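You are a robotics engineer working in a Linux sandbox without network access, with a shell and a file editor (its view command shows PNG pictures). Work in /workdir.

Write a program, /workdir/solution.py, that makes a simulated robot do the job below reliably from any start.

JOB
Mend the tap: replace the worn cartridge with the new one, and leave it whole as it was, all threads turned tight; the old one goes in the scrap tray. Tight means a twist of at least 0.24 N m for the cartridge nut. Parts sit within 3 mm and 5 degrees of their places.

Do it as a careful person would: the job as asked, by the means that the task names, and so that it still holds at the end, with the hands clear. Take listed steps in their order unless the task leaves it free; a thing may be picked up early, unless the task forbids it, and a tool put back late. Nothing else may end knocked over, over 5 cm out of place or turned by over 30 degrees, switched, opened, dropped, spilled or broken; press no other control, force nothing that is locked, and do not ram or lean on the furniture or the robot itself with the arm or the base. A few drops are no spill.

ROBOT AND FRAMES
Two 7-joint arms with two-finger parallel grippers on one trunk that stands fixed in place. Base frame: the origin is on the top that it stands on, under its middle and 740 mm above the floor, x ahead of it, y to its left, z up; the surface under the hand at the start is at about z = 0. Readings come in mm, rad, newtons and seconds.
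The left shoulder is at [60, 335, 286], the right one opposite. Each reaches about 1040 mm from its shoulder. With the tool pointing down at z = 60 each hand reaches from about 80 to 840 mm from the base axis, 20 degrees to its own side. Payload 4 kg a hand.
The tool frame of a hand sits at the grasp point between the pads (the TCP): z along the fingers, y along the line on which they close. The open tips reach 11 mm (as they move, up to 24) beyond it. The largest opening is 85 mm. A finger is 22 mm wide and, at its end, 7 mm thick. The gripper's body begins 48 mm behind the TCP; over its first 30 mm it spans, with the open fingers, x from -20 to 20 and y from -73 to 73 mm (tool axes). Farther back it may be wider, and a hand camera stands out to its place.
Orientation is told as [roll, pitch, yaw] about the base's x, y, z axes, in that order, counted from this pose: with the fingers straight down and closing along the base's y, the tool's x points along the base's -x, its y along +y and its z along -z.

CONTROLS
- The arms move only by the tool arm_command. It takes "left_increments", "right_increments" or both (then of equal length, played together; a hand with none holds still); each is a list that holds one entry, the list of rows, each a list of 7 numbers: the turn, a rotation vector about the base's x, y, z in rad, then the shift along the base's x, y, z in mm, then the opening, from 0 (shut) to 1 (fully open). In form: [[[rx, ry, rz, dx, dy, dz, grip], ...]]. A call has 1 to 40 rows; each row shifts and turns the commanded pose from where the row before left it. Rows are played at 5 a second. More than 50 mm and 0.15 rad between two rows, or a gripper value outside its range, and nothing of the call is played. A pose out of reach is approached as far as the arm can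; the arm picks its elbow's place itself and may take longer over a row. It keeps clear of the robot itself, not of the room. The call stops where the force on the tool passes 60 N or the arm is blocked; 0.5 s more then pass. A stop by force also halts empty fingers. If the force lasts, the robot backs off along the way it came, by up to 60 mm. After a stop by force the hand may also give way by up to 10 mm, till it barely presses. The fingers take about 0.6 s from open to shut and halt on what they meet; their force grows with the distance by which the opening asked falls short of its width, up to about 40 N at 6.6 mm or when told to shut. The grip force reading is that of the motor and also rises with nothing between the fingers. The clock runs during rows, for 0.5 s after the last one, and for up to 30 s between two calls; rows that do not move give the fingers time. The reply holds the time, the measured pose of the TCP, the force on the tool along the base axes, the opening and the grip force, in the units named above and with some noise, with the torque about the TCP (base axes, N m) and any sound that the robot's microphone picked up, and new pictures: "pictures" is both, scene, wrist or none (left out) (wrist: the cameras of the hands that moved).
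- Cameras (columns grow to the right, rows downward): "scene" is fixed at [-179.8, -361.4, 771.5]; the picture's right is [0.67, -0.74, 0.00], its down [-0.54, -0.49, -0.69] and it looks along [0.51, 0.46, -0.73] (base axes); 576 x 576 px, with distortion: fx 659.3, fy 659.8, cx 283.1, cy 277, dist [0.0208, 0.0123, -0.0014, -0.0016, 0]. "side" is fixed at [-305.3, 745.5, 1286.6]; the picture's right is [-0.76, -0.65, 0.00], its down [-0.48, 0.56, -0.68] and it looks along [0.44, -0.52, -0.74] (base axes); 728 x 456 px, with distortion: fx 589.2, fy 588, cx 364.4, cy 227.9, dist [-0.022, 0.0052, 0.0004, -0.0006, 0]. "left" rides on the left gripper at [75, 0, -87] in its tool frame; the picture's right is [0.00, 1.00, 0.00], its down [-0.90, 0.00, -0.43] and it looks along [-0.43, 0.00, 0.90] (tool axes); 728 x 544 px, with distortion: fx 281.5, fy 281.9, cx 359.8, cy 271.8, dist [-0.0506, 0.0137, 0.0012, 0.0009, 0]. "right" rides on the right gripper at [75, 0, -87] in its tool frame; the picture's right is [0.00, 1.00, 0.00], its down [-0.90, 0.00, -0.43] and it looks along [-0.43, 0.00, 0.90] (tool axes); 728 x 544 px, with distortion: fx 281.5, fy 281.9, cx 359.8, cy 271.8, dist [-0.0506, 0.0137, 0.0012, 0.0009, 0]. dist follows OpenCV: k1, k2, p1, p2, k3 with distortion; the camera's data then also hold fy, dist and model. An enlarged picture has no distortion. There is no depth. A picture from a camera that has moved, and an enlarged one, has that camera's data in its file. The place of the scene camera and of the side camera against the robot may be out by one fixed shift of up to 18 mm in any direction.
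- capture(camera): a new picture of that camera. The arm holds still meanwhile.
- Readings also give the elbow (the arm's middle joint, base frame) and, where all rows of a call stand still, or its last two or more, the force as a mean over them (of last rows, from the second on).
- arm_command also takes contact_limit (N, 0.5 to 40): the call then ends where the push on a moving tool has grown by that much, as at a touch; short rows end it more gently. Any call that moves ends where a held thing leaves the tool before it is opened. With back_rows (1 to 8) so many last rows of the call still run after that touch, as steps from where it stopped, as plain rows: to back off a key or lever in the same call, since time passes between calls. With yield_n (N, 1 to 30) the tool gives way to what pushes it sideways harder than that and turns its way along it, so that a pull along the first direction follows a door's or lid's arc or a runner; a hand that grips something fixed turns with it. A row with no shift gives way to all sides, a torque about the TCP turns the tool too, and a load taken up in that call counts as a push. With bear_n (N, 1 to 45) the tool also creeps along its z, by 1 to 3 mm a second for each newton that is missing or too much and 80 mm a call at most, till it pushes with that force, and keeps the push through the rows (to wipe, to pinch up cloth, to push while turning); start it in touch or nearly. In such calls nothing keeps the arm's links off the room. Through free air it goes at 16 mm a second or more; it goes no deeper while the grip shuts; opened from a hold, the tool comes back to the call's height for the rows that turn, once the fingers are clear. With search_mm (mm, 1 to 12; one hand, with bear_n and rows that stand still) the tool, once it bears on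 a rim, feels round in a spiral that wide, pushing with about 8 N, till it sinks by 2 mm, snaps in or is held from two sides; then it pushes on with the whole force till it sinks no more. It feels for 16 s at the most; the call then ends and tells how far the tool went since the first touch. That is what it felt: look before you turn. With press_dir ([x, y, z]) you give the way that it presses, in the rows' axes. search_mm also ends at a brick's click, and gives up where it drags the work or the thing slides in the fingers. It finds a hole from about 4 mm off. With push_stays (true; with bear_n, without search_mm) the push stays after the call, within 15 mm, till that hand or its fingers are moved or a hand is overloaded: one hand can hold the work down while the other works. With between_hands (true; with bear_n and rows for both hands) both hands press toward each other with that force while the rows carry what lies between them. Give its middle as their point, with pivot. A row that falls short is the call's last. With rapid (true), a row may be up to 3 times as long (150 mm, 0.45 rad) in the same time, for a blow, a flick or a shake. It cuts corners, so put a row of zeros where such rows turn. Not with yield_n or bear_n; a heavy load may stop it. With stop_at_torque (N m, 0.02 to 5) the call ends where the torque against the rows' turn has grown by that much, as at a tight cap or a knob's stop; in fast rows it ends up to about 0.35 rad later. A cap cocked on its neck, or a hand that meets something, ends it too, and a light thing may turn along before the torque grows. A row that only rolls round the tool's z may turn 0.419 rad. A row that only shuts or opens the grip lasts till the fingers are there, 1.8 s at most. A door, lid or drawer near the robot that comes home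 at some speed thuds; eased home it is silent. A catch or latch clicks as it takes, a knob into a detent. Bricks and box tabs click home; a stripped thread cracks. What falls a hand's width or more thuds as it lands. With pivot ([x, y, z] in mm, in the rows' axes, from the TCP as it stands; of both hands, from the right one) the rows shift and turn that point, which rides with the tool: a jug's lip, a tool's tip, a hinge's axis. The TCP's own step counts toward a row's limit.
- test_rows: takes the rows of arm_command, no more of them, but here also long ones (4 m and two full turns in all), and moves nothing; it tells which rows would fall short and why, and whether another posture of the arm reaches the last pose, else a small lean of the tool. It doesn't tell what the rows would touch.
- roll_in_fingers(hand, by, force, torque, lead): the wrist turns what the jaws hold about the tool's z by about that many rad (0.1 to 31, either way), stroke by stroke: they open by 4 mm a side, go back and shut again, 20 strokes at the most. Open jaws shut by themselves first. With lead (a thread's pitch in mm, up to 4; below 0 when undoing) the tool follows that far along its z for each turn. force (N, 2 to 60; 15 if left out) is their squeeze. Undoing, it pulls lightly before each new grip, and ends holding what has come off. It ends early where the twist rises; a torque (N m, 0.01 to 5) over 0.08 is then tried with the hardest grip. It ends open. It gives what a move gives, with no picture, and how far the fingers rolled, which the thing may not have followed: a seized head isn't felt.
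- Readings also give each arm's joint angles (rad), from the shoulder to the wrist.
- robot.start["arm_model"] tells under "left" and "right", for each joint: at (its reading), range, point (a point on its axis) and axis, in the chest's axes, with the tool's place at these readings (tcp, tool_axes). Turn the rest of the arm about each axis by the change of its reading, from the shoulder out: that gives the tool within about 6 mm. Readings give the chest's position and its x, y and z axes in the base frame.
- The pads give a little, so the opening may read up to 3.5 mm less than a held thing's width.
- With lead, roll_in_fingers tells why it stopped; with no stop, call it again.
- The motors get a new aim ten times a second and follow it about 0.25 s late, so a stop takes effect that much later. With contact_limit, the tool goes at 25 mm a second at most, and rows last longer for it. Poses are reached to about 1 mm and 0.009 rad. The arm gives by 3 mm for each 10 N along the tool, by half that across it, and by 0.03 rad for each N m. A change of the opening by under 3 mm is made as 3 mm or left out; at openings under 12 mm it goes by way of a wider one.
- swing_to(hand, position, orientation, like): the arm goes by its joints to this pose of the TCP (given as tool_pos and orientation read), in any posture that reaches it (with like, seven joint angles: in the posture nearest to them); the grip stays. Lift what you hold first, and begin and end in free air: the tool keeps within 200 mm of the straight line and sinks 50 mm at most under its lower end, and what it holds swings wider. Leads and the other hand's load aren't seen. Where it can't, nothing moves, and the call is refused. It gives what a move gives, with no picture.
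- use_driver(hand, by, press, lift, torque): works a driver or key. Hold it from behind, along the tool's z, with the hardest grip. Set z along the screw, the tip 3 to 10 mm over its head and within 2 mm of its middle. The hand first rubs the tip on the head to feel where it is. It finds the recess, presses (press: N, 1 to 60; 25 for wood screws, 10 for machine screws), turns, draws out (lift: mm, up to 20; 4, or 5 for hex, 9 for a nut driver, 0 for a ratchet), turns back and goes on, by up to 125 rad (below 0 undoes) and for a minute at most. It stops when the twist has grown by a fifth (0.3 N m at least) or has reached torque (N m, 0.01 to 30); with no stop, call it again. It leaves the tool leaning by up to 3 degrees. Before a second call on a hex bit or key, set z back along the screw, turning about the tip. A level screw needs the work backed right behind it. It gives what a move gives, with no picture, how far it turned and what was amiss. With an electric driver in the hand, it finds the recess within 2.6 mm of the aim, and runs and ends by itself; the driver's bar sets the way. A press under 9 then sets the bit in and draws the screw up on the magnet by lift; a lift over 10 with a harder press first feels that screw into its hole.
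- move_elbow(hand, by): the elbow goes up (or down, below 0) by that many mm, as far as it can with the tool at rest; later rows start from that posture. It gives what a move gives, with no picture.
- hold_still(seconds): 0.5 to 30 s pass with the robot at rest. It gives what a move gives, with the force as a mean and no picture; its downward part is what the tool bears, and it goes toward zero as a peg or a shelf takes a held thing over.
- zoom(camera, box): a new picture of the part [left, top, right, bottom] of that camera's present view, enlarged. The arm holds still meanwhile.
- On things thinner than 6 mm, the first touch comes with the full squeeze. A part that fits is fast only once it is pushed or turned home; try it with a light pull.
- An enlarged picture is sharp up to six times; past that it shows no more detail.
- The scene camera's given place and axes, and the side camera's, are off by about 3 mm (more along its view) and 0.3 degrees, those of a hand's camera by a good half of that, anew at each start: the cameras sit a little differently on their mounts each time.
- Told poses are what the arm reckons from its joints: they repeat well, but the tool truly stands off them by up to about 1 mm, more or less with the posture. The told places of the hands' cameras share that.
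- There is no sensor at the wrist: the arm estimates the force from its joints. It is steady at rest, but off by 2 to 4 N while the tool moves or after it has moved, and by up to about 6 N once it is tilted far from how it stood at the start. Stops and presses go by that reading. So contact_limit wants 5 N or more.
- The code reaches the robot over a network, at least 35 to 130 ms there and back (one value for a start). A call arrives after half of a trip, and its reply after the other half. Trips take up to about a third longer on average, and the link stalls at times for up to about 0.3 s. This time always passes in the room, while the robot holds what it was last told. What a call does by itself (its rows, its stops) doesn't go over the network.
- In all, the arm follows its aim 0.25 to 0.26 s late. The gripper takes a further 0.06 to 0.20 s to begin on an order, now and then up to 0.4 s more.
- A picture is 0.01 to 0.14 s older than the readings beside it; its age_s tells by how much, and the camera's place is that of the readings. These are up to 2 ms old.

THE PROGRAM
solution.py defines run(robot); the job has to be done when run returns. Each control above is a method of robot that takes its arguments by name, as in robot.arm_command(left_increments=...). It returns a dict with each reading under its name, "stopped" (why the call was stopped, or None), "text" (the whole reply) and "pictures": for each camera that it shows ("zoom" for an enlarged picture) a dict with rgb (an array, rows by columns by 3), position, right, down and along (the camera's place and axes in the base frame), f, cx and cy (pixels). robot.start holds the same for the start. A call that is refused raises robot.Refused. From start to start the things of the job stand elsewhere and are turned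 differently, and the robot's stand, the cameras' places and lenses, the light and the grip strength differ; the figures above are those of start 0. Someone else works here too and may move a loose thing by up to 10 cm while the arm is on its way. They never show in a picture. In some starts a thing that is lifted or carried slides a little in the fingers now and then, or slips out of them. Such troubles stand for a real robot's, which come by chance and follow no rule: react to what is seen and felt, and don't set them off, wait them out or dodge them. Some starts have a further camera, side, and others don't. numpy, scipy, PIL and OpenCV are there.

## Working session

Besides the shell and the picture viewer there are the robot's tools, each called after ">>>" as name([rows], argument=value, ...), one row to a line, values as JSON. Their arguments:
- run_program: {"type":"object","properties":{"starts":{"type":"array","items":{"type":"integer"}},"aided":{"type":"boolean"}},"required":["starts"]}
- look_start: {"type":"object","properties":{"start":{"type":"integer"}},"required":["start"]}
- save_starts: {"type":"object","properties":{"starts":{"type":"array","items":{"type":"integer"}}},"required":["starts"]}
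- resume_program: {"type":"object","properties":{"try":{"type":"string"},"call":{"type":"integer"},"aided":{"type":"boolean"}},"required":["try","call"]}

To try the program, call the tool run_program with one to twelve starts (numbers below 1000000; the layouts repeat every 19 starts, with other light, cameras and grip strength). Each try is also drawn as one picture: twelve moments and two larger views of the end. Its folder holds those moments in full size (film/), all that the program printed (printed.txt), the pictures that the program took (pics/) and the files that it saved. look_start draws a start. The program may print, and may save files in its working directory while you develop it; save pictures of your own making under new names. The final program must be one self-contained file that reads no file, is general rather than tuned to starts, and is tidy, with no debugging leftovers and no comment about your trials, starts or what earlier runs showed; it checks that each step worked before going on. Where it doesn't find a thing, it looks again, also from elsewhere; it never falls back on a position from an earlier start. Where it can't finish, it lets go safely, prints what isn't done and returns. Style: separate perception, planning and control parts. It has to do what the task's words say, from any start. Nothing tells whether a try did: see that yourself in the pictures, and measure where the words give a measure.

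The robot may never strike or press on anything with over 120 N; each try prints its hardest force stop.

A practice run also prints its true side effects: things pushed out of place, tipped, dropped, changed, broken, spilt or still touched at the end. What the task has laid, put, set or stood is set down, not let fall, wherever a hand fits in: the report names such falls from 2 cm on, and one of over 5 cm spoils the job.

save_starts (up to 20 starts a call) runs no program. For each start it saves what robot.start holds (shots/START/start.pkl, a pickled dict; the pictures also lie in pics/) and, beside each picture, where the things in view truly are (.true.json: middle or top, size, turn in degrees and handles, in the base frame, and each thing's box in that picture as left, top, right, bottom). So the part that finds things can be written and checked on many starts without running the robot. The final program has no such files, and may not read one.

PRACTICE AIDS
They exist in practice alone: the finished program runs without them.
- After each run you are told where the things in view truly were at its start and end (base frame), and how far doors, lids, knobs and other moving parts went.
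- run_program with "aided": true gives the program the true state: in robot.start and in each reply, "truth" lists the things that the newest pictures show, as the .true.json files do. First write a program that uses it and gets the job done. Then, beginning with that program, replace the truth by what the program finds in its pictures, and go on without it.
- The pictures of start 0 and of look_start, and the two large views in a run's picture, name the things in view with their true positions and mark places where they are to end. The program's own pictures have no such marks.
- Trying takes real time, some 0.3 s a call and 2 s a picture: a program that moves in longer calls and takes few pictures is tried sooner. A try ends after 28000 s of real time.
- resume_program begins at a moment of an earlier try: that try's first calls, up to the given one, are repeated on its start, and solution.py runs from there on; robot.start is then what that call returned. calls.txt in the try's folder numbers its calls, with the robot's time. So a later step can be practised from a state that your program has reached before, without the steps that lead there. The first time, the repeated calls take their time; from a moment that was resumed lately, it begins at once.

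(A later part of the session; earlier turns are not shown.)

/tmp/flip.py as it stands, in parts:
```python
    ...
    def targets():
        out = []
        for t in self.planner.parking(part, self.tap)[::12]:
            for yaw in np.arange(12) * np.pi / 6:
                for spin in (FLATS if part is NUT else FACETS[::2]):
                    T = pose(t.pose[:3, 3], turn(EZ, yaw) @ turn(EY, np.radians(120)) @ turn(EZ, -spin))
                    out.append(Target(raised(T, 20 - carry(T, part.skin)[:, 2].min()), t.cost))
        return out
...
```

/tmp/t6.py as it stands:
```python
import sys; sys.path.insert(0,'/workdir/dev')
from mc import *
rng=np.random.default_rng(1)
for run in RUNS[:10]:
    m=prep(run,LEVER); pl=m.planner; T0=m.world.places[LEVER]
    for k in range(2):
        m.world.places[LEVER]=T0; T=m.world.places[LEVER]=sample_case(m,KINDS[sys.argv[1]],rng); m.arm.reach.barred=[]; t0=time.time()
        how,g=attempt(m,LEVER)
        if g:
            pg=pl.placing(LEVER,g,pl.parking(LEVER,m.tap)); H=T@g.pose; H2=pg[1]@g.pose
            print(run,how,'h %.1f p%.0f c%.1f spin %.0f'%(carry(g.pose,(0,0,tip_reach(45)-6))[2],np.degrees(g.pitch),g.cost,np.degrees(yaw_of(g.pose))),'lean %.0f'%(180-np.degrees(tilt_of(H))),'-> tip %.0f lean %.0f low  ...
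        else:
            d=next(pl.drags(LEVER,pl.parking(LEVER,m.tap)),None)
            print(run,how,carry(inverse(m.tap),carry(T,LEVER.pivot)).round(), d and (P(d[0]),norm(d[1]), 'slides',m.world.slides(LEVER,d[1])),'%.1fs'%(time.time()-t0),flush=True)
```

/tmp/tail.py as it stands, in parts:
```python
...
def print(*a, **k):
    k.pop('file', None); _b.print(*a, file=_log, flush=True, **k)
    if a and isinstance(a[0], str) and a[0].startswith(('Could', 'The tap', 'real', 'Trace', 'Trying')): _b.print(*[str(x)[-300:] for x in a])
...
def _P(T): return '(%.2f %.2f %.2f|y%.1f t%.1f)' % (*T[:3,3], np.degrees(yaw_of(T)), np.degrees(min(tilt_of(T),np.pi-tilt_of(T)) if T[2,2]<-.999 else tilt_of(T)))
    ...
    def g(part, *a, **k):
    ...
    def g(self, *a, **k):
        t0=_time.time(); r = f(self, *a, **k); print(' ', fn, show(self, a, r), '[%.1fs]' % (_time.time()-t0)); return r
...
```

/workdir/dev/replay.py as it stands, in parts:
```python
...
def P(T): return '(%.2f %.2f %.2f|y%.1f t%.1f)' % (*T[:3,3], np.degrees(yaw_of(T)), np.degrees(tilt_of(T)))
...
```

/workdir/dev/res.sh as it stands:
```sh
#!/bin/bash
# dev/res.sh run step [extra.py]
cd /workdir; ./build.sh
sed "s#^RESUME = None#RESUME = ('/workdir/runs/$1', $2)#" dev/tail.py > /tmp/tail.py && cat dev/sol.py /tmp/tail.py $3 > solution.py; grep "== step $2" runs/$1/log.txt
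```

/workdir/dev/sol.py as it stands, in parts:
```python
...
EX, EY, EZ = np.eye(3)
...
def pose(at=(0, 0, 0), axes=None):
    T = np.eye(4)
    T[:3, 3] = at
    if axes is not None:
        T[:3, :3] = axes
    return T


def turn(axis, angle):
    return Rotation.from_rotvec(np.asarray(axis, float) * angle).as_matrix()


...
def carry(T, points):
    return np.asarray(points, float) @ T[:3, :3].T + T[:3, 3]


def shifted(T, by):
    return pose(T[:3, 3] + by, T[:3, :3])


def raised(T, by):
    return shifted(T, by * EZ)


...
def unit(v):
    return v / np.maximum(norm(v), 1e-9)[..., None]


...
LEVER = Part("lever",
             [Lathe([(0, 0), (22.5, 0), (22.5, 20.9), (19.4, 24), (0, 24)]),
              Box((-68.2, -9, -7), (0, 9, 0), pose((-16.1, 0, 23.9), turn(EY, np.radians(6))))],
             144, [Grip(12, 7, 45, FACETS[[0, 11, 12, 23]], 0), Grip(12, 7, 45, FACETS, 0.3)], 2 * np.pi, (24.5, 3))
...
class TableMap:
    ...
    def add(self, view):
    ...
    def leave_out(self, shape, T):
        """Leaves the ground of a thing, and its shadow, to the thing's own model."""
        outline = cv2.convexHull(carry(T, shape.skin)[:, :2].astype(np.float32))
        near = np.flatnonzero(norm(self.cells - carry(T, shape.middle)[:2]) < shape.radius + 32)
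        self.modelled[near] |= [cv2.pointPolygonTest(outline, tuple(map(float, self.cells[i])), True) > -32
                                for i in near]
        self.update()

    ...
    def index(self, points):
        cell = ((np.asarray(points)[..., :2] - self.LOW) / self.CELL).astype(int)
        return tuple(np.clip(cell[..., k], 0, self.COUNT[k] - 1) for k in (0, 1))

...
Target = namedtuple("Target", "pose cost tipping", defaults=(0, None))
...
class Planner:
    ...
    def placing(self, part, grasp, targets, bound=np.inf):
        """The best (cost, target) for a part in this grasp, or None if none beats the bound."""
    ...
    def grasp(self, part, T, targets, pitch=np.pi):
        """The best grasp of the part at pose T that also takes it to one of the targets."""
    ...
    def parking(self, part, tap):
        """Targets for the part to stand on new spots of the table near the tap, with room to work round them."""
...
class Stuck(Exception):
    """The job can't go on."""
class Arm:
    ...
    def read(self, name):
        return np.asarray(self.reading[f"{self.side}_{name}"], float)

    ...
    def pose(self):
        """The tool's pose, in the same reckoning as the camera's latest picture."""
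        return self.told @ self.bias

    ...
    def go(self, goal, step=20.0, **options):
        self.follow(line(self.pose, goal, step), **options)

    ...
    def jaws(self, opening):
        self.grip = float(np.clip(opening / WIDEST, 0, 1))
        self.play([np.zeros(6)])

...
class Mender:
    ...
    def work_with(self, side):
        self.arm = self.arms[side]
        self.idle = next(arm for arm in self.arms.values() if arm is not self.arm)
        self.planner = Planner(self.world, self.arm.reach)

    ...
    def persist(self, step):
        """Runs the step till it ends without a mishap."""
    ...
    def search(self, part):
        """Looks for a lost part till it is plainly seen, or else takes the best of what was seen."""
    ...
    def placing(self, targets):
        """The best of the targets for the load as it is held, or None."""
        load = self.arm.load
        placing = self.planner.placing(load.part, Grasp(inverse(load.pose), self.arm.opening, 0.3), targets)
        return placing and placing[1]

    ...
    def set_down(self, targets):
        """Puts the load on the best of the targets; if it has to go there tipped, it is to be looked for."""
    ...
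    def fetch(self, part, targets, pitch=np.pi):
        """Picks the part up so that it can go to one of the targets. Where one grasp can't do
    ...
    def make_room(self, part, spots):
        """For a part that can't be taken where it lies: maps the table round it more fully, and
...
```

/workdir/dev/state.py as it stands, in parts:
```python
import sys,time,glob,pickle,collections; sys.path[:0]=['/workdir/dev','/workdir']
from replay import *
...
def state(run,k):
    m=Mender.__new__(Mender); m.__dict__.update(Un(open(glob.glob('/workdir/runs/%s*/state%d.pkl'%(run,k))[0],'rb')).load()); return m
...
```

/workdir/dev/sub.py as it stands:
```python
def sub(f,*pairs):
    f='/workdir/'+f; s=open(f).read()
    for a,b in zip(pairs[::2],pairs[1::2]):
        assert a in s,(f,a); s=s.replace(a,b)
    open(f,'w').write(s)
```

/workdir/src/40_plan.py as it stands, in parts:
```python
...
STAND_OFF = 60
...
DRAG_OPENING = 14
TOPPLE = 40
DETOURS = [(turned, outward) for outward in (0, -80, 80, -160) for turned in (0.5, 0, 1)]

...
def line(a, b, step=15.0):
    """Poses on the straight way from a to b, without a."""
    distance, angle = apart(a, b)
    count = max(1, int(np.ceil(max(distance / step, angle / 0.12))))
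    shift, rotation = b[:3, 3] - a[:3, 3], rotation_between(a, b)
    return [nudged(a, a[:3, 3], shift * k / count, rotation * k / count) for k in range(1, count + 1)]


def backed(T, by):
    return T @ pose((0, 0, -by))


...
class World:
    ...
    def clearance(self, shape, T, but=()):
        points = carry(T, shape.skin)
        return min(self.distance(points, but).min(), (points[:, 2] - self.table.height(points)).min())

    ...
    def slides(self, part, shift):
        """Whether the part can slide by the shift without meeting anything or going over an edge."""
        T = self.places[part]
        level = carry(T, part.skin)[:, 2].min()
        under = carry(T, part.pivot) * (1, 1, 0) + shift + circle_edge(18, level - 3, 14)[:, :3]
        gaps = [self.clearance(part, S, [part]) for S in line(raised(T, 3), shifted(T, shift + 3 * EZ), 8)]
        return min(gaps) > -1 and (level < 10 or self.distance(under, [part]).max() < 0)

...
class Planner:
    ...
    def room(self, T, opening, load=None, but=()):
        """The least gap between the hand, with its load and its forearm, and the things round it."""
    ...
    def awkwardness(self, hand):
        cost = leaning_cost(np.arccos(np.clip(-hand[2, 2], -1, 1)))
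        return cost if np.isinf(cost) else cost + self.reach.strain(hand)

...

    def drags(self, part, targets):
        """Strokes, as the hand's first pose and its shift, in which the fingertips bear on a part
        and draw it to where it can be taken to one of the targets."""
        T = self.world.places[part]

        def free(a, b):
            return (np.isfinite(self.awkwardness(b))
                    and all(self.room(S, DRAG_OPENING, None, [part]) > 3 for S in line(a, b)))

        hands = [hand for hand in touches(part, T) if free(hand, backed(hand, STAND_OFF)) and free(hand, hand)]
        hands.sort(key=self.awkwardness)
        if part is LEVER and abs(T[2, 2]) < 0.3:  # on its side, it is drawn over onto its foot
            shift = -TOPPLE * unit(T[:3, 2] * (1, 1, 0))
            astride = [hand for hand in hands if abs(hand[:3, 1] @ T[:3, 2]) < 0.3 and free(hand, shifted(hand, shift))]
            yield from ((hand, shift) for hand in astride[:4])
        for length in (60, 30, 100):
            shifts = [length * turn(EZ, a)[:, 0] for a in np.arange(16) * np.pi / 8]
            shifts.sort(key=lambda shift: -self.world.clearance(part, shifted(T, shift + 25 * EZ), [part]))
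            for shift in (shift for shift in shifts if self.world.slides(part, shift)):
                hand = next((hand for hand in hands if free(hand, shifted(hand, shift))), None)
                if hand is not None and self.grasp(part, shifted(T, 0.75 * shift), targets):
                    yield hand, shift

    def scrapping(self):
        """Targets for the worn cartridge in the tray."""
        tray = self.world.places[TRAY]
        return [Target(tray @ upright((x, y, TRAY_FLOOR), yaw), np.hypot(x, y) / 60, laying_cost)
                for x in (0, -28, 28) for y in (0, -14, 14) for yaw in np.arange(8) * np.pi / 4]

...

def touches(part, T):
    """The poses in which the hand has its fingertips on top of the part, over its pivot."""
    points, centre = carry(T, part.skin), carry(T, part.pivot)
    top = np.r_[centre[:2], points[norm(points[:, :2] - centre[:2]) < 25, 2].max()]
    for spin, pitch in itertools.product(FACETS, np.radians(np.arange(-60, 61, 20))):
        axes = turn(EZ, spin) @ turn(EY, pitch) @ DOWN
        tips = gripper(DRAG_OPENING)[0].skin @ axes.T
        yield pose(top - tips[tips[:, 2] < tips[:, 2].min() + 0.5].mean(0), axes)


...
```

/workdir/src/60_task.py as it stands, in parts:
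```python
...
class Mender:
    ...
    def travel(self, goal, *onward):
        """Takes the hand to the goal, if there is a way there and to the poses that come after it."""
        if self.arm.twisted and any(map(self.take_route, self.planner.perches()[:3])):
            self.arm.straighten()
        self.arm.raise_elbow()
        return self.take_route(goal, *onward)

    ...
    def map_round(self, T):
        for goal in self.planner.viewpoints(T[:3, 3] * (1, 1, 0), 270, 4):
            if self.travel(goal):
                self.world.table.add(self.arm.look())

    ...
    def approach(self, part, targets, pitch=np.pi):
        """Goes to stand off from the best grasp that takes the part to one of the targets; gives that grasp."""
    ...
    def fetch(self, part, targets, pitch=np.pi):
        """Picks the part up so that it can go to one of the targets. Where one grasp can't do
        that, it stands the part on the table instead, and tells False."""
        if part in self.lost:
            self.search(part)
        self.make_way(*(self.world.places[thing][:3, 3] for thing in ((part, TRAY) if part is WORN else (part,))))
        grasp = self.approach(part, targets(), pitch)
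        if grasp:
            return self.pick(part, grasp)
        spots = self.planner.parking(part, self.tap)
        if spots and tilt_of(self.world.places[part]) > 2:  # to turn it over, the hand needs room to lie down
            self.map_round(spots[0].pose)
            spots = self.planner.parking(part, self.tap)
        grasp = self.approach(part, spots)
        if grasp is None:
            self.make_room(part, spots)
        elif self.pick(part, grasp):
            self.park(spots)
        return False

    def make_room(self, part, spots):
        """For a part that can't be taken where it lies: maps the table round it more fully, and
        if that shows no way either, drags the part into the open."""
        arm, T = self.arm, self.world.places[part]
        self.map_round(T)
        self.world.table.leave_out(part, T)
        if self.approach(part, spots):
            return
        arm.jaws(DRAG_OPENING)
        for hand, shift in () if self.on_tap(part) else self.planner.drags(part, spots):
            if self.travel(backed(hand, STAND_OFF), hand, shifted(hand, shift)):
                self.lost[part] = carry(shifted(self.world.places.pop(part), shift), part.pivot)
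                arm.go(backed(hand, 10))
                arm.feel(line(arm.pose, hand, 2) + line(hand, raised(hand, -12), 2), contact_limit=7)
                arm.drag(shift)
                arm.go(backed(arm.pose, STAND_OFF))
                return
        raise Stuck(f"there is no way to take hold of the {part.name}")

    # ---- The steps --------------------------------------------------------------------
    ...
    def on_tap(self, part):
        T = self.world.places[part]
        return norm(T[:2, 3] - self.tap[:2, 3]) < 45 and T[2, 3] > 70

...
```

>>> resume_program(try="046_start78", call=477)

```text
start 78: the program ran to its end; ended at 1319 s after 154 calls; force stops 0; side effects: none; picture: runs/047_start78/film.png
truly, at the start (base frame, mm): new cartridge middle [555.0, -47.0, 34.0], turned 108.0 degrees; dome cover middle [320.0, 120.0, 134.0], turned -90.0 degrees; tap lever middle [289.0, 120.0, 160.0], turned -90.0 degrees; scrap top [188.0, -75.0, 4.0], turned -111.0 degrees; leaflet middle [650.0, 306.0, 133.0], turned -85.0 degrees; scrap tray middle [188.0, -75.0, 15.0], turned -111.0 degrees
truly, at the end (base frame, mm): new cartridge middle [320.0, 120.0, 121.0], turned -90.0 degrees; dome cover middle [320.0, 120.0, 134.0], turned 61.0 degrees; tap lever middle [494.0, -144.0, 16.0], turned -177.0 degrees; worn cartridge middle [159.0, -72.0, 38.0], turned -138.0 degrees; scrap top [157.0, -73.0, 4.0], turned -95.0 degrees; pine offcut middle [660.0, -240.0, 10.0], turned -91.0 degrees; scrap tray middle [157.0, -73.0, 15.0], turned -95.0 degrees
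Trying again: the lever has slipped out of the fingers.
Trying again: the lever is not where it was.
Traceback               ~~~~~~~~~~~~~~~~~~~~~~~~~~~~^^^^^^^^^^^^^
  File "solution.py", line 2459, in g
    if r.get('t', 0) > self.start.get('t', 0) + CAP: raise KeyboardInterrupt('time cap')
                                                     ^^^^^^^^^^^^^^^^^^^^^^^^^^^^^^^^^^^
KeyboardInterrupt: time cap

real 640s cpu 146s calls 64 mem 329 MB
```

```bash
cd /workdir; cut -c1-170 runs/047_start78/log.txt | grep -v "move {"; ls runs/047_start78/*.jpg
```

```text
    t973 r arm_ {} (499.82 -219.49 201.18|y-50.6 t0.2) w85.0 F[ 0.5  1.3 -0.8] q[-0.29  0.59 -0.85  1.63  0.48  1.14  1.58]  
    t983 r arm_ {} (505.26 -216.58 144.68|y57.3 t0.0) w85.0 F[ 0.5 -0.5 -2.7] q[ 0.72  0.61  0.73  1.73 -0.47  0.98 -1.96]  
    t988 r arm_ {} (506.37 -214.91 145.23|y-164.6 t0.0) w85.0 F[1.4 1.  0.3] q[ 0.3   0.53  0.07  1.71 -0.04  0.91  0.06]  
    t992 r arm_ {} (505.24 -214.78 145.38|y-50.4 t0.2) w85.0 F[ 1.6 -0.6 -0.9] q[-0.05  0.58 -0.45  1.7   0.3   0.93  1.74]  
  #1 anyhow LEVER (462.01 -172.09 27.46|y112.6 t173.5) s=0.09  [34.0s]
    t1027 r arm_ {} (319.30 121.44 328.39|y18.0 t0.4) w85.0 F[ 1.6 -0.9 -1.1] q[ 0.67  0.63 -0.79  1.08  0.43  1.59  2.11]  
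    t1032 r arm_ {} (320.88 120.11 330.29|y-119.5 t0.2) w85.0 F[ 2.6  0.3 -2.3] q[ 0.91  0.53 -0.25  1.09  0.13  1.54 -0.08]  
    t1037 r arm_ {} (320.46 119.37 330.48|y103.1 t0.5) w85.0 F[ 0.7  1.1 -1.5] q[ 1.18  0.52  0.25  1.1  -0.13  1.54 -2.29]  
    t1044 r arm_ {} (360.99 -234.64 144.18|y61.3 t0.2) w85.0 F[ 1.2  1.  -2. ] q[ 0.73  0.28  0.52  2.19 -0.21  0.72 -2.14]  
    t1048 r arm_ {} (361.19 -234.24 144.94|y-161.5 t0.0) w85.0 F[ 1.9 -0.6 -0.5] q[ 0.29  0.27 -0.02  2.16  0.01  0.71  0.01]  
    t1053 r arm_ {} (361.37 -234.17 144.99|y-46.7 t0.2) w85.0 F[ 1.4  1.4 -2.6] q[-0.06  0.3  -0.45  2.15  0.2   0.73  1.8 ]  
  #2 anyhow LEVER (353.86 -225.58 24.41|y-130.9 t176.5) s=0.53  [32.5s]
  grasp ('LEVER', None) [0.0s]
  parking (63, [(479, -260, 2.3), (499, -200, 2.7), (479, -320, 2.8)]) [0.0s]
    t1092 r arm_ {} (479.87 -260.26 270.21|y52.3 t0.4) w85.0 F[ 1.6  0.4 -1.5] q[ 0.3   0.32  0.19  1.61 -0.07  1.23 -2.32]  
    t1095 r arm_ {} (480.58 -260.46 270.20|y121.4 t0.0) w85.0 F[ 2.1 -0.7 -1.2] q[ 0.15  0.32 -0.02  1.6   0.01  1.22 -1.19]  
    t1098 r arm_ {} (479.25 -260.87 270.51|y-169.9 t0.3) w85.0 F[ 1.5 -0.2 -0.3] q[-0.04  0.33 -0.28  1.59  0.09  1.23 -0.07]  
    t1103 r arm_ {} (478.57 -260.00 269.27|y-55.3 t0.2) w85.0 F[ 1.5  1.7 -1.8] q[-0.33  0.39 -0.69  1.59  0.25  1.24  1.77]  
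  parking (85, [(459, -320, 1.6), (439, -380, 1.9), (459, -260, 1.9)]) [0.0s]
  grasp ('LEVER', ('w45 p135 c0.4', '(353.20 -236.09 27.15|y86.6 t137.8)')) [0.7s]
    t1112 r arm_ {} (353.30 -277.29 99.29|y86.6 t137.6) w85.0 F[ 0.3  1.2 -0.7] q[-0.6   0.62 -0.14  2.25 -0.83  0.83 -0.42]  
    t1113 r arm_ {} (354.50 -277.28 70.69|y86.6 t137.7) w85.0 F[ 1.3 -0.5 -1.3] q[-0.61  0.71 -0.15  2.26 -0.88  0.75 -0.34]  
    t1114 r arm_ {} (354.11 -277.28 70.90|y86.5 t137.9) w61.2 F[ 1.2  0.1 -0.4] q[-0.6   0.7  -0.15  2.26 -0.87  0.75 -0.35]  
  #3 near LEVER (353.91 -223.26 25.23|y-131.0 t176.0) s=0.60  [0.1s]
    t1116 r arm_ {} (352.25 -254.86 50.76|y86.5 t138.1) w61.2 F[ 0.3  1.  -1.4] q[-0.58  0.77 -0.2   2.29 -0.97  0.65 -0.28]  
    t1118 r arm_ {'contact_limit': 9} (353.06 -234.26 26.86|y86.5 t138.4) w61.2 F[-1.   1.7 -1. ] q[-0.57  0.85 -0.28  2.31 -1.08  0.54 -0.21]  
    t1118 r arm_ {} (353.76 -233.86 27.26|y86.5 t138.4) w61.2 F[-0.6  1.8 -1.7] q[-0.57  0.85 -0.28  2.31 -1.08  0.53 -0.21]  
    t1119 r arm_ {} (352.95 -232.75 26.16|y86.0 t138.4) w61.2 F[ 0.2  1.1 -2.7] q[-0.58  0.86 -0.29  2.31 -1.1   0.52 -0.19]  
    t1121 r arm_ {} (352.45 -233.06 26.26|y86.0 t138.1) w44.3 F[ 0.9  0.4 -1.1] q[-0.59  0.86 -0.3   2.32 -1.11  0.52 -0.17]  
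    t1124 r arm_ {} (352.45 -233.66 86.26|y86.0 t138.1) w44.3 F[ 2.   1.3 -2.6] q[-0.55  0.65 -0.24  2.32 -0.97  0.69 -0.4 ]  
  #4 held LEVER (353.39 -224.30 85.77|y-131.1 t176.0) s=0.56 moved [ 0.03 -0.   -0.48] [-0.03  0.05  0.11] [0.3s]
  travel failed (352.67 -233.82 86.38|y86.1 t138.1) -> (337.85 -294.44 49.44|y143.2 t102.7) routes 4 right hand would fall short: row 12, 13, 14, 15, 16, 17, 18, 19, 20, 
    t1140 r arm_ {} (528.38 -203.70 45.86|y83.3 t106.9) w44.3 F[ 2.3 -0.3 -1.1] q[ 0.98  1.54  0.85  0.86  0.08  1.75 -2.16]  
  #5 held LEVER (528.11 -208.90 37.91|y-77.1 t61.5) s=0.49 moved [-0.05  0.01  0.14] [-0.01  0.1  -0.09] [0.2s]
    t1144 r arm_ {'contact_limit': 12} (522.15 -261.82 39.92|y83.3 t107.3) w44.3 F[ 1.4  0.7 -3.1] q[ 0.98  1.5   0.86  1.1   0.1   1.54 -2.16]  
  #6 held LEVER (521.29 -266.83 31.42|y-77.4 t61.7) s=0.48 moved [0.01 0.01 0.02] [-0.02  0.17 -0.09] [0.2s]
    t1145 r arm_ {} (520.99 -262.66 40.60|y83.3 t107.3) w44.3 F[ 2.1  1.1 -2.3] q[ 0.99  1.5   0.86  1.11  0.1   1.53 -2.17]  
    t1146 r arm_ {} (522.09 -261.97 40.50|y83.2 t107.7) w44.3 F[ 3.1 -0.3 -2.1] q[ 0.99  1.5   0.86  1.1   0.09  1.53 -2.16]  
    t1148 r arm_ {'contact_limit': 6} (520.99 -262.47 27.50|y83.2 t107.6) w44.3 F[ 2.5 -0.6 -1.3] q[ 0.98  1.52  0.85  1.09  0.09  1.53 -2.18]  
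  lower_to -1.06 (520.45 -267.10 18.90|y-77.5 t62.0) [3.5s]
    t1149 r arm_ {} (520.99 -261.97 26.70|y82.9 t107.6) w60.8 F[ 2.  -1.3 -1.1] q[ 0.98  1.52  0.85  1.08  0.08  1.54 -2.18]  
    t1150 r arm_ {} (527.79 -205.47 45.40|y82.8 t107.6) w60.8 F[ 0.8 -0.4 -2.2] q[ 0.97  1.54  0.85  0.87  0.08  1.74 -2.17]  
    t1152 r arm_ {} (527.79 -205.57 45.30|y82.9 t107.6) w85.0 F[ 0.9 -0.3 -2. ] q[ 0.97  1.54  0.85  0.87  0.08  1.74 -2.17]  
    t1158 r arm_ {} (519.38 -281.32 144.94|y72.4 t0.3) w85.0 F[ 1.5  0.2 -1. ] q[ 0.06  0.54 -0.07  1.7   0.05  0.91 -2.03]  
    t1162 r arm_ {} (519.14 -280.74 144.52|y-173.1 t0.0) w85.0 F[ 1.3  0.9 -0.8] q[-0.29  0.63 -0.62  1.68  0.42  0.97 -0.36]  
    t1167 r arm_ {} (519.28 -279.89 145.01|y-35.8 t0.1) w85.0 F[ 1.7  0.6 -1.2] q[-0.56  0.89 -1.21  1.68  0.88  1.22  1.66]  
  #7 anyhow LEVER (516.73 -238.53 -0.08|y-75.0 t0.7) s=0.60  [6.2s]
  grasp ('LEVER', ('w45 p0 c0.0', '(516.73 -238.53 26.79|y112.5 t0.0)')) [0.1s]
    t1183 r arm_ {} (516.80 -239.99 86.58|y112.3 t0.0) w85.0 F[ 1.4  1.7 -1.8] q[ 0.55  0.68  0.55  1.76 -0.47  0.83 -0.95]  
    t1184 r arm_ {} (516.50 -240.09 86.58|y112.4 t0.0) w61.2 F[ 1.   1.6 -2. ] q[ 0.55  0.68  0.55  1.77 -0.47  0.83 -0.95]  
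  #8 standing LEVER (516.56 -237.68 -0.00|y-74.9 t0.0) s=0.58  [0.4s]
    t1186 r arm_ {} (516.28 -237.67 58.25|y112.4 t0.0) w61.2 F[ 1.   1.  -1.6] q[ 0.53  0.73  0.52  1.78 -0.5   0.76 -0.93]  
    t1188 r arm_ {'contact_limit': 9} (516.38 -237.77 27.45|y112.9 t0.0) w61.2 F[2.3 0.5 0.3] q[ 0.51  0.79  0.48  1.8  -0.54  0.69 -0.89]  
    t1188 r arm_ {} (517.18 -237.47 26.15|y112.4 t0.0) w61.2 F[ 1.  -1.  -1.5] q[ 0.51  0.79  0.48  1.8  -0.54  0.69 -0.9 ]  
    t1189 r arm_ {} (516.18 -237.67 27.15|y112.9 t0.3) w61.2 F[ 1.  -0.9 -1.3] q[ 0.51  0.79  0.48  1.79 -0.53  0.7  -0.9 ]  
    t1191 r arm_ {} (516.48 -237.57 27.35|y112.9 t0.3) w44.3 F[ 1.3 -1.3 -0.6] q[ 0.51  0.79  0.48  1.79 -0.53  0.7  -0.9 ]  
    t1194 r arm_ {} (516.48 -237.76 87.15|y112.9 t0.4) w44.3 F[ 1.6  1.7 -2.6] q[ 0.56  0.69  0.55  1.75 -0.45  0.84 -0.96]  
  #9 held LEVER (516.09 -237.09 57.77|y-73.6 t0.0) s=0.76 moved [-1.28 -0.04  2.01] [-0.02 -0.08 -1.34] [0.2s]
    t1196 r arm_ {} (516.31 -237.48 181.94|y112.8 t0.2) w0.0 F[ 1.9  0.1 -2.4] q[ 0.61  0.54  0.62  1.65 -0.34  1.07 -1.06] stopped in row 4 (right hand): the held thing 
Trying again: the lever has slipped out of the fingers.
    t1197 r arm_ {} (516.51 -237.48 181.94|y112.8 t0.2) w29.9 F[ 1.9 -0.1 -1.2] q[ 0.61  0.54  0.62  1.65 -0.34  1.07 -1.06]  
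    t1198 r arm_ {} (516.61 -237.48 242.64|y112.8 t0.3) w29.9 F[ 0.6  0.9 -3. ] q[ 0.62  0.47  0.64  1.54 -0.29  1.23 -1.11]  
    t1200 r arm_ {} (516.51 -237.88 242.24|y112.7 t0.2) w85.0 F[ 0.7  0.8 -3.1] q[ 0.62  0.47  0.64  1.54 -0.29  1.23 -1.11]  
    t1208 r arm_ {} (318.82 121.52 328.54|y18.1 t0.2) w85.0 F[ 1.3 -0.2 -0.8] q[ 0.81  0.56 -0.45  1.09  0.23  1.54  2.25]  
    t1213 r arm_ {} (320.68 120.68 329.99|y-119.5 t0.4) w85.0 F[ 2.1 -0.3 -0.6] q[ 1.1   0.51  0.1   1.1  -0.04  1.53  0.04]  
    t1218 r arm_ {} (320.39 120.12 329.85|y103.5 t0.2) w85.0 F[ 2.3 -0.2 -0.4] q[ 1.37  0.54  0.61  1.12 -0.3   1.56 -2.16]  
    t1224 r arm_ {} (517.54 -228.04 145.57|y78.2 t0.4) w85.0 F[1.2 1.7 0. ] q[ 0.66  0.62  0.7   1.69 -0.46  1.01 -1.58]  
    t1228 r arm_ {} (518.56 -227.54 145.43|y-166.5 t0.0) w85.0 F[ 2.3  1.6 -2.4] q[ 0.32  0.55  0.15  1.68 -0.1   0.93  0.1 ]  
    t1233 r arm_ {} (517.92 -230.07 144.82|y-29.2 t0.0) w85.0 F[ 0.9 -0.3 -1.8] q[-0.1   0.6  -0.48  1.67  0.33  0.95  2.13]  
  #10 anyhow LEVER (517.62 -236.46 -0.49|y-79.5 t0.8) s=0.55  [26.9s]
  grasp ('LEVER', ('w45 p0 c0.0', '(517.62 -236.46 26.79|y108.0 t0.0)')) [0.1s]
    t1268 r arm_ {} (517.87 -234.88 86.25|y107.5 t0.0) w85.0 F[ 0.9  0.1 -0.6] q[ 0.54  0.68  0.52  1.76 -0.44  0.82 -1.08]  
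    t1269 r arm_ {} (517.77 -235.38 86.05|y107.6 t0.0) w61.2 F[ 1.5  0.8 -1. ] q[ 0.54  0.68  0.51  1.76 -0.44  0.81 -1.08]  
  #11 standing LEVER (515.26 -229.70 0.00|y-91.4 t0.0) s=0.11  [0.4s]
Trying again: the lever is not where it was.
    t1271 r arm_ {} (517.56 -235.60 85.94|y107.6 t0.1) w69.1 F[ 1.6  0.7 -1.1] q[ 0.54  0.68  0.51  1.76 -0.44  0.81 -1.08]  
    t1272 r arm_ {} (518.06 -235.60 147.04|y107.6 t0.3) w69.1 F[-0.1  1.7 -2.2] q[ 0.57  0.58  0.56  1.7  -0.36  0.96 -1.14]  
    t1273 r arm_ {} (517.26 -235.80 146.54|y107.6 t0.1) w85.0 F[ 2.2  0.8 -0.4] q[ 0.57  0.58  0.56  1.7  -0.36  0.96 -1.14]  
    t1276 r arm_ {} (518.02 -235.89 145.24|y54.6 t0.0) w85.0 F[2.2 0.8 0.5] q[ 0.72  0.65  0.82  1.7  -0.54  1.03 -1.9 ]  
    t1283 r arm_ {} (518.95 -235.98 145.31|y-167.6 t0.0) w85.0 F[ 2.7  0.3 -3.2] q[-0.03  0.58 -0.34  1.67  0.23  0.94 -0.19]  
    t1287 r arm_ {} (517.18 -236.14 144.63|y-53.3 t0.1) w85.0 F[ 1.7  0.4 -0.5] q[-0.33  0.72 -0.87  1.66  0.61  1.05  1.48]  
  #12 anyhow LEVER (516.61 -218.14 27.70|y82.2 t155.1) s=0.14  [29.5s]
Traceback Traceback (most recent call last):
  File "solution.py", line 2497, in run
    try: _run(robot)
         ~~~~^^^^^^^
  File "solution.py", line 2360, in run
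    step()
    ~~~~^^
  File "solution.py", line 2477, in g
    step()
    ~~~~^^
  File "solution.py", line 1739, in <lambda>
    ("push on the lever", lambda: self.put_on(LEVER))]
                                  ~~~~~~~~~~~^^^^^^^
  File "solution.py", line 2511, in _put_on
    _po(self, part)
    ~~~^^^^^^^^^^^^
  File "solution.py", line 2282, in put_on
    self.persist(step)
    ~~~~~~~~~~~~^^^^^^
  File "solution.py", line 1783, in persist
    if step() is not False:
       ~~~~^^
  File "solution.py", line 2271, in step
    if not self.fetch(part, seats, 0.3):
           ~~~~~~~~~~^^^^^^^^^^^^^^^^^^
  File "solution.py", line 2203, in fetch
    self.search(part)
    ~~~~~~~~~~~^^^^^^
  File "solution.py", line 1941, in search
    for fit in self.candidates(part, self.lost[part]):
               ~~~~~~~~~~~~~~~^^^^^^^^^^^^^^^^^^^^^^^
  File "solution.py", line 1956, in candidates
    for spot in self.likely_spots(part, last):
                ~~~~~~~~~~~~~~~~~^^^^^^^^^^^^
  File "solution.py", line 1973, in likely_spots
    pairs += [(before, self.arm.look()) for before in views if self.travel(before.hand)]
                                                               ~~~~~~~~~~~^^^^^^^^^^^^^
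  File "solution.py", line 2438, in _tr
    t0 = _time.time(); r = _travel(self, goal, *onward)
                           ~~~~~~~^^^^^^^^^^^^^^^^^^^^^
  File "solution.py", line 1747, in travel
    self.arm.raise_elbow()
    ~~~~~~~~~~~~~~~~~~~~^^
  File "solution.py", line 1671, in raise_elbow
    self.call("move_elbow", hand=self.side, by=300)
    ~~~~~~~~~^^^^^^^^^^^^^^^^^^^^^^^^^^^^^^^^^^^^^^
  File "solution.py", line 2412, in _c
    r = _call(self, control, **a); _ctx['calls'] = _ctx.get('calls', 0) + 1
  File "solution.py", line 1600, in call
    self.reading = getattr(self.robot, control)(**arguments)
                   ~~~~~~~~~~~~~~~~~~~~~~~~~~~~^^^^^^^^^^^^^
  File "solution.py", line 2459, in g
    if r.get('t', 0) > self.start.get('t', 0) + CAP: raise KeyboardInterrupt('time cap')
                                                     ^^^^^^^^^^^^^^^^^^^^^^^^^^^^^^^^^^^
KeyboardInterrupt: time cap

real 640s cpu 146s calls 64 mem 329 MB
runs/047_start78/f01_anyhow_LEVER.jpg
runs/047_start78/f02_anyhow_LEVER.jpg
runs/047_start78/f03_near_LEVER.jpg
runs/047_start78/f04_held_LEVER.jpg
runs/047_start78/f05_held_LEVER.jpg
runs/047_start78/f06_held_LEVER.jpg
runs/047_start78/f07_anyhow_LEVER.jpg
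runs/047_start78/f08_standing_LEVER.jpg
runs/047_start78/f09_held_LEVER.jpg
runs/047_start78/f10_anyhow_LEVER.jpg
runs/047_start78/f11_standing_LEVER.jpg
runs/047_start78/f12_anyhow_LEVER.jpg
```

```bash
cd /workdir; cat > /tmp/side.py <<'E'
_po = Mender.put_on; _done = []
_g0 = Planner.grasp
def _g(self, part, T, targets, pitch=np.pi):
    return None if abs(T[2, 2]) < 0.3 else _g0(self, part, T, targets, pitch)
Planner.grasp = _g
def _side_targets(self, part):
    out = []
    for t in self.planner.parking(part, self.tap)[::12][:4]:
        for yaw in np.arange(12) * np.pi / 6:
            for spin in (90, -90):
                T = pose(t.pose[:3, 3], turn(EZ, yaw) @ turn(EY, np.radians(85)) @ turn(EZ, np.radians(spin)))
                out.append(Target(raised(T, 5 - carry(T, part.skin)[:, 2].min()), t.cost))
    return out
def _lay(self, part):
    def step():
        ts = _side_targets(self, part)
        if not self.fetch(part, lambda: ts): return False
        self.set_down(lambda: ts)
        self.search(part)
        _b.print('laid', part.name, _P(self.world.places[part]))
    self.persist(step)
def _put_on(self, part):
    for _ in range(2):
        _lay(self, part)
        self.make_room(part, self.planner.parking(part, self.tap)); self.search(part)
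        _b.print('toppled', part.name, _P(self.world.places[part]))
    _po(self, part)
Mender.put_on = _put_on
CAP = 600
E
dev/res.sh 036_start60 7 /tmp/side.py; python3 - <<'E'
import sys; sys.path.insert(0,'/workdir/dev')
from state import *
m=state('036_start60',7); m.work_with(m.arm.side)
src=open('/tmp/side.py').read(); exec(src[src.index('def _side_targets'):src.index('def _lay')])
ts=_side_targets(m,LEVER); T=m.world.places[LEVER]; g=m.planner.grasp(LEVER,T,ts); print(P(T), g and (P(T@g.pose),P(m.planner.placing(LEVER,g,ts)[1]@g.pose)))
E
```

```text
== step 7 done (push on the dome cover) call 292 t=454
(453.34 -444.44 0.00|y0.3 t0.0) None
```

```bash
cd /workdir; cat > /tmp/side.py <<'E'
_po = Mender.put_on; _done = []
_g0 = Planner.grasp
def _g(self, part, T, targets, pitch=np.pi):
    return None if abs(T[2, 2]) < 0.3 else _g0(self, part, T, targets, pitch)
Planner.grasp = _g
def _side_targets(self, part):
    out = []
    for t in self.planner.parking(part, self.tap)[::12][:4]:
        for yaw in np.arange(12) * np.pi / 6:
            for spin in (105, -105, 120, -120, 135, -135):
                T = pose(t.pose[:3, 3], turn(EZ, yaw) @ turn(EY, np.radians(88)) @ turn(EZ, np.radians(spin)))
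                out.append(Target(raised(T, 6 - carry(T, part.skin)[:, 2].min()), t.cost + abs(spin) / 30))
    return out
def _lay(self, part):
    def step():
        ts = _side_targets(self, part)
        if not self.fetch(part, lambda: ts): return False
        self.set_down(lambda: ts)
        self.search(part)
        _b.print('laid', part.name, _P(self.world.places[part]))
    self.persist(step)
def _put_on(self, part):
    for _ in range(2):
        _lay(self, part)
        if abs(self.world.places[part][2, 2]) < 0.3:
            self.make_room(part, self.planner.parking(part, self.tap)); self.search(part)
            _b.print('toppled', part.name, _P(self.world.places[part]))
    _po(self, part)
Mender.put_on = _put_on
CAP = 600
E
dev/res.sh 036_start60 7 /tmp/side.py; python3 - <<'E'
import sys; sys.path.insert(0,'/workdir/dev')
from state import *
m=state('036_start60',7); m.work_with(m.arm.side)
src=open('/tmp/side.py').read(); exec(src[src.index('def _side_targets'):src.index('def _lay')])
ts=_side_targets(m,LEVER); T=m.world.places[LEVER]; t0=time.time(); g=m.planner.grasp(LEVER,T,ts); print(P(T), time.time()-t0)
if g: S=m.planner.placing(LEVER,g,ts)[1]; print(P(T@g.pose),P(S@g.pose),S)
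E
```

```text
== step 7 done (push on the dome cover) call 292 t=454
(453.34 -444.44 0.00|y0.3 t0.0) 2.599249839782715
(461.67 -450.77 25.79|y142.8 t135.0) (500.04 -458.86 44.94|y91.5 t125.8) [[   0.97    0.26    0.    493.67]
 [  -0.01    0.03    1.   -484.34]
 [   0.26   -0.97    0.03   35.75]
 [   0.      0.      0.      1.  ]]
```

>>> resume_program(try="036_start60", call=292)

```text
start 60: the program ran to its end; ended at 720 s after 170 calls; force stops 0; side effects: none; picture: runs/048_start60/film.png
truly, at the start (base frame, mm): new cartridge middle [441.0, -275.0, 34.0], turned 19.0 degrees; dome cover middle [354.0, -184.0, 134.0], turned -45.0 degrees; tap lever middle [331.0, -206.0, 160.0], turned -45.0 degrees; scrap top [264.0, -486.0, 4.0], turned -63.0 degrees; scrap tray middle [264.0, -486.0, 15.0], turned -63.0 degrees; leaflet middle [390.0, 123.0, 133.0], turned -31.0 degrees
truly, at the end (base frame, mm): new cartridge middle [354.0, -184.0, 121.0], turned -45.0 degrees; dome cover middle [354.0, -184.0, 134.0], turned -45.0 degrees; tap lever middle [331.0, -206.0, 160.0], turned -46.0 degrees; worn cartridge middle [263.0, -488.0, 38.0], turned -17.0 degrees; scrap top [264.0, -486.0, 4.0], turned -63.0 degrees; leaflet middle [390.0, 123.0, 133.0], turned -31.0 degrees; scrap tray middle [264.0, -486.0, 15.0], turned -63.0 degrees
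laid lever (491.90 -483.18 22.47|y-91.4 t90.1)
toppled lever (487.60 -515.63 0.00|y-23.3 t0.0)
laid lever (453.03 -443.55 22.74|y-90.5 t90.1)
toppled lever (449.11 -471.29 0.00|y-23.5 t0.0)
The tap is mended.
real 421s cpu 46s calls 85 mem 222 MB
```

```bash
cd /workdir; grep -n -B3 -A3 "bear_n" runs/048_start60/log.txt | cut -c1-190 | head -30; python3 - <<'E'
import sys; sys.path.insert(0,'dev')
from sub import sub
s=open('src/40_plan.py').read()
i,j=s.index('    def drags('),s.index('    def scrapping(')
s=s[:i]+'''    def glides(self, part, hand, goal):
        """Whether the hand, with its fingertips at the part, has a free way to the goal."""
        return (np.isfinite(self.awkwardness(goal))
                and all(self.room(T, DRAG_OPENING, None, [part]) > 3 for T in line(hand, goal)))

    def touchings(self, part):
        """The free poses in which the fingertips bear on top of the part, the easiest first."""
        return sorted((hand for hand in touches(part, self.world.places[part])
                       if self.glides(part, hand, hand) and self.glides(part, hand, backed(hand, STAND_OFF))),
                      key=self.awkwardness)

    def drags(self, part, targets):
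        """Strokes, as the hand's first pose and its shift, that draw a part to where it can be taken
        to one of the targets."""
        T, hands = self.world.places[part], self.touchings(part)
        for length in (60, 30, 100):
            shifts = [length * turn(EZ, a)[:, 0] for a in np.arange(16) * np.pi / 8]
            shifts.sort(key=lambda shift: -self.world.clearance(part, shifted(T, shift + 25 * EZ), [part]))
            for shift in (shift for shift in shifts if self.world.slides(part, shift)):
                hand = next((hand for hand in hands if self.glides(part, hand, shifted(hand, shift))), None)
                after = shifted(T, 0.75 * shift)
                if hand is not None and (on_its_side(part, T) or self.grasp(part, after, targets)):
                    yield hand, shift

    def topplings(self, part):
        """Strokes that draw a part over from its side onto its foot."""
        axis = self.world.places[part][:3, 2]
        shift = -TOPPLE * unit(axis * (1, 1, 0))
        if self.world.slides(part, 0.7 * shift):
            astride = (hand for hand in self.touchings(part) if abs(hand[:3, 1] @ axis) < 0.3)
            strokes = ((hand, shift) for hand in astride if self.glides(part, hand, shifted(hand, shift)))
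            yield from itertools.islice(strokes, 4)

'''+s[j:]
s=s.replace('''def touches(part, T):''','''def on_its_side(part, T):
    """Whether it is the lever and lies on its side, with its handle in the way of the fingers."""
    return part is LEVER and abs(T[2, 2]) < 0.3


def touches(part, T):''')
open('src/40_plan.py','w').write(s)
sub('src/60_task.py',
'''        spots = self.planner.parking(part, self.tap)
        if spots and tilt_of''','''        if on_its_side(part, self.world.places[part]) and self.stroke(part, self.planner.topplings(part)):
            return False
        spots = self.planner.parking(part, self.tap)
        if spots and tilt_of''',
'''        arm, T = self.arm, self.world.places[part]
        self.map_round(T)
        self.world.table.leave_out(part, T)
        if self.approach(part, spots):
            return
        arm.jaws(DRAG_OPENING)
        for hand, shift in () if self.on_tap(part) else self.planner.drags(part, spots):
            if self.travel(backed(hand, STAND_OFF), hand, shifted(hand, shift)):
''','''        T = self.world.places[part]
        self.map_round(T)
        self.world.table.leave_out(part, T)
        if not self.approach(part, spots) and not self.stroke(part, self.planner.drags(part, spots)):
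            raise Stuck(f"there is no way to take hold of the {part.name}")

    def stroke(self, part, strokes):
        """Draws the part along in the first of the strokes that there is a way to; tells whether there was one."""
        arm = self.arm
        for hand, shift in () if self.on_tap(part) else strokes:
            arm.jaws(DRAG_OPENING)
            if self.travel(backed(hand, STAND_OFF), hand, shifted(hand, shift)):
''',
'''                arm.go(backed(arm.pose, STAND_OFF))
                return
        raise Stuck(f"there is no way to take hold of the {part.name}")
''','''                arm.go(backed(arm.pose, STAND_OFF))
                return True
        return False
''')
sub('src/40_plan.py','TOPPLE = 40\n','TOPPLE = 40   # mm that the fingertips draw a part to tip it over\n')
E
./build.sh; sed -i 's/d=next(pl.drags(LEVER,pl.parking(LEVER,m.tap)),None)/d=next(pl.topplings(LEVER),None) or next(pl.drags(LEVER,pl.parking(LEVER,m.tap)),None)/; s/how,g=attempt(m,LEVER)/how,g="",None/' /tmp/t6.py; python3 /tmp/t6.py LEVER90
```

```text
34-    t540 r arm_ {} (491.50 -467.62 128.05|y97.6 t0.0) w14.3 F[ 2.1 -0.1 -1.6] q[-0.12  0.55  0.28  1.76 -0.19  0.86 -0.95]  
35-    t541 r arm_ {} (492.59 -467.32 79.45|y97.6 t0.1) w14.3 F[ 1.9  1.  -1.1] q[-0.14  0.64  0.26  1.8  -0.23  0.73 -0.92]  
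36-    t544 r arm_ {'contact_limit': 7} (491.79 -467.92 67.25|y97.2 t0.0) w14.3 F[ 2.   1.7 -0.1] q[-0.14  0.66  0.25  1.81 -0.24  0.7  -0.92] stopped in row 10 (right hand): the force on th
37:    t548 r arm_ {'bear_n': 8, 'press_dir': [0, 0, -1]} (491.89 -509.52 68.55|y97.2 t0.3) w14.0 F[ 1.4 -0.5  3.3] q[-0.23  0.67  0.25  1.77 -0.23  0.72 -0.84]  
38-    t550 r arm_ {} (490.09 -507.62 126.95|y97.2 t0.2) w14.0 F[ 1.5 -0.1 -1.1] q[-0.2   0.57  0.29  1.72 -0.2   0.87 -0.87]  
39-    t551 r arm_ {} (490.09 -507.62 126.55|y97.2 t0.2) w85.0 F[ 1.4  0.  -1. ] q[-0.2   0.57  0.28  1.72 -0.2   0.87 -0.87]  
40-    t554 r arm_ {} (492.16 -507.05 144.35|y43.8 t0.0) w85.0 F[ 2.6  0.8 -1.8] q[-0.04  0.58  0.55  1.7  -0.35  0.96 -1.67]  
--
77-    t654 r arm_ {} (452.14 -427.73 129.51|y97.7 t0.0) w14.3 F[ 2.4 -0.1 -0.9] q[-0.32  0.46 -0.1   1.91  0.06  0.77 -1.25]  
78-    t655 r arm_ {} (452.93 -427.83 78.81|y97.2 t0.0) w14.3 F[ 2.1  1.  -0.9] q[-0.33  0.56 -0.11  1.96  0.09  0.63 -1.29]  
79-    t657 r arm_ {'contact_limit': 7} (453.54 -428.03 67.11|y97.8 t0.1) w14.3 F[ 1.7  0.4 -0.6] q[-0.32  0.59 -0.1   1.97  0.1   0.59 -1.28] stopped in row 10 (right hand): the force on th
80:    t661 r arm_ {'bear_n': 8, 'press_dir': [0, 0, -1]} (452.94 -468.03 65.01|y97.8 t0.0) w14.3 F[ 1.7  0.4 -3.1] q[-0.41  0.61 -0.1   1.94  0.1   0.61 -1.19]  
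81-    t663 r arm_ {} (452.94 -468.33 126.01|y97.8 t0.0) w14.3 F[ 1.4  1.1 -1.8] q[-0.42  0.49 -0.11  1.88  0.07  0.78 -1.16]  
82-    t664 r arm_ {} (453.04 -468.33 125.71|y97.8 t0.0) w85.0 F[ 1.5  1.  -1.6] q[-0.42  0.49 -0.11  1.88  0.07  0.78 -1.16]  
83-    t667 r arm_ {} (453.39 -467.50 144.81|y23.7 t0.0) w85.0 F[ 1.7  0.7 -1.7] q[-0.18  0.45  0.22  1.86 -0.13  0.84 -2.26]  
029_start22  [-96. 136.  23.] ('(186.32 -154.32 71.39|y157.5 t160.0)', np.float64(40.0), 'slides', np.True_) 0.4s
029_start22  [-121.    9.   23.] ('(257.90 -263.64 71.39|y-172.5 t160.0)', np.float64(40.0), 'slides', np.True_) 0.5s
029_start11  [-107.   -3.   23.] ('(162.72 65.57 69.09|y67.5 t180.0)', np.float64(40.0), 'slides', np.True_) 1.1s
029_start11  [-39. 144.  23.] ('(229.71 214.95 71.39|y127.5 t160.0)', np.float64(40.00000000000001), 'slides', np.True_) 0.4s
029_start14  [ -12. -195.   23.] ('(482.55 -330.12 69.09|y-127.5 t180.0)', np.float64(40.0), 'slides', np.False_) 1.0s
029_start14  [114. -64.  23.] ('(480.45 -163.25 66.47|y97.5 t120.0)', np.float64(60.000000000000014), 'slides', np.True_) 1.0s
029_start18  [-12. -52.  61.] ('(379.58 -235.95 108.48|y67.5 t140.0)', np.float64(40.0), 'slides', np.True_) 0.9s
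029_start18  [121.  75.  23.] ('(386.72 -45.43 69.09|y-142.5 t180.0)', np.float64(60.0), 'slides', np.True_) 1.0s
029_start23  [184. -48.  23.] ('(454.04 -77.97 69.09|y-142.5 t180.0)', np.float64(60.0), 'slides', np.True_) 1.7s
029_start23  [143.  25.  23.] ('(413.28 -5.38 69.09|y-97.5 t180.0)', np.float64(40.0), 'slides', np.True_) 1.1s
029_start31  [-24.  32.  61.] None 1.0s
029_start31  [-65. 278.  23.] ('(206.40 540.67 70.48|y-82.5 t140.0)', np.float64(60.0), 'slides', np.True_) 0.2s
030_start26  [ 28. 178.  23.] ('(344.69 298.45 69.09|y127.5 t180.0)', np.float64(40.0), 'slides', np.True_) 0.8s
030_start26  [ 71. -66.  61.] None 0.7s
030_start27  [-18. -70.  61.] ('(178.35 33.82 107.09|y-142.5 t180.0)', np.float64(60.0), 'slides', np.True_) 1.5s
030_start27  [15. 61. 61.] ('(293.72 102.77 107.09|y-112.5 t180.0)', np.float64(40.0), 'slides', np.False_) 1.0s
030_start15  [-145.  -81.   23.] ('(175.88 39.77 69.09|y112.5 t180.0)', np.float64(40.0), 'slides', np.True_) 1.1s
030_start15  [-56.  40.  61.] ('(263.73 159.20 109.39|y-112.5 t160.0)', np.float64(40.0), 'slides', np.True_) 0.9s
030_start28  [-51. -21.  61.] ('(268.97 -101.98 107.09|y172.5 t180.0)', np.float64(60.0), 'slides', np.True_) 1.0s
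030_start28  [-33.  53.  61.] ('(287.25 -28.02 107.09|y127.5 t180.0)', np.float64(60.0), 'slides', np.True_) 1.2s
```

```bash
cd /workdir; awk 'length>120 {print FILENAME":"FNR": "length}' src/*.py; python3 -m pyflakes dev/sol.py 2>&1 | head; python3 - <<'E'
import ast,re,collections
s=open('dev/sol.py').read(); t=ast.parse(s)
names=set()
for n in ast.walk(t):
    if isinstance(n,(ast.FunctionDef,ast.ClassDef)): names.add(n.name)
    if isinstance(n,ast.Attribute) and isinstance(n.ctx,ast.Store): names.add(n.attr)
for n in t.body:
    if isinstance(n,ast.Assign):
        for x in ast.walk(n):
            if isinstance(x,ast.Name) and isinstance(x.ctx,ast.Store): names.add(x.id)
print([n for n in names if len(re.findall(r'\b'+n+r'\b',s))<2])
for f in ast.walk(t):
    if isinstance(f,ast.FunctionDef):
        st={x.id for x in ast.walk(f) if isinstance(x,ast.Name) and isinstance(x.ctx,ast.Store)}|{a.arg for a in f.args.args}
        ld={x.id for x in ast.walk(f) if isinstance(x,ast.Name) and isinstance(x.ctx,ast.Load)}
        u=st-ld-{'_','self'}
        if u: print(f.name,u)
E
```

```text
src/15_things.py:44: 121
src/40_plan.py:359: 125
src/40_plan.py:438: 126
src/60_task.py:79: 121
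python3.13: No module named pyflakes
[]
own_edges {'eye'}
own_edges {'eye'}
```

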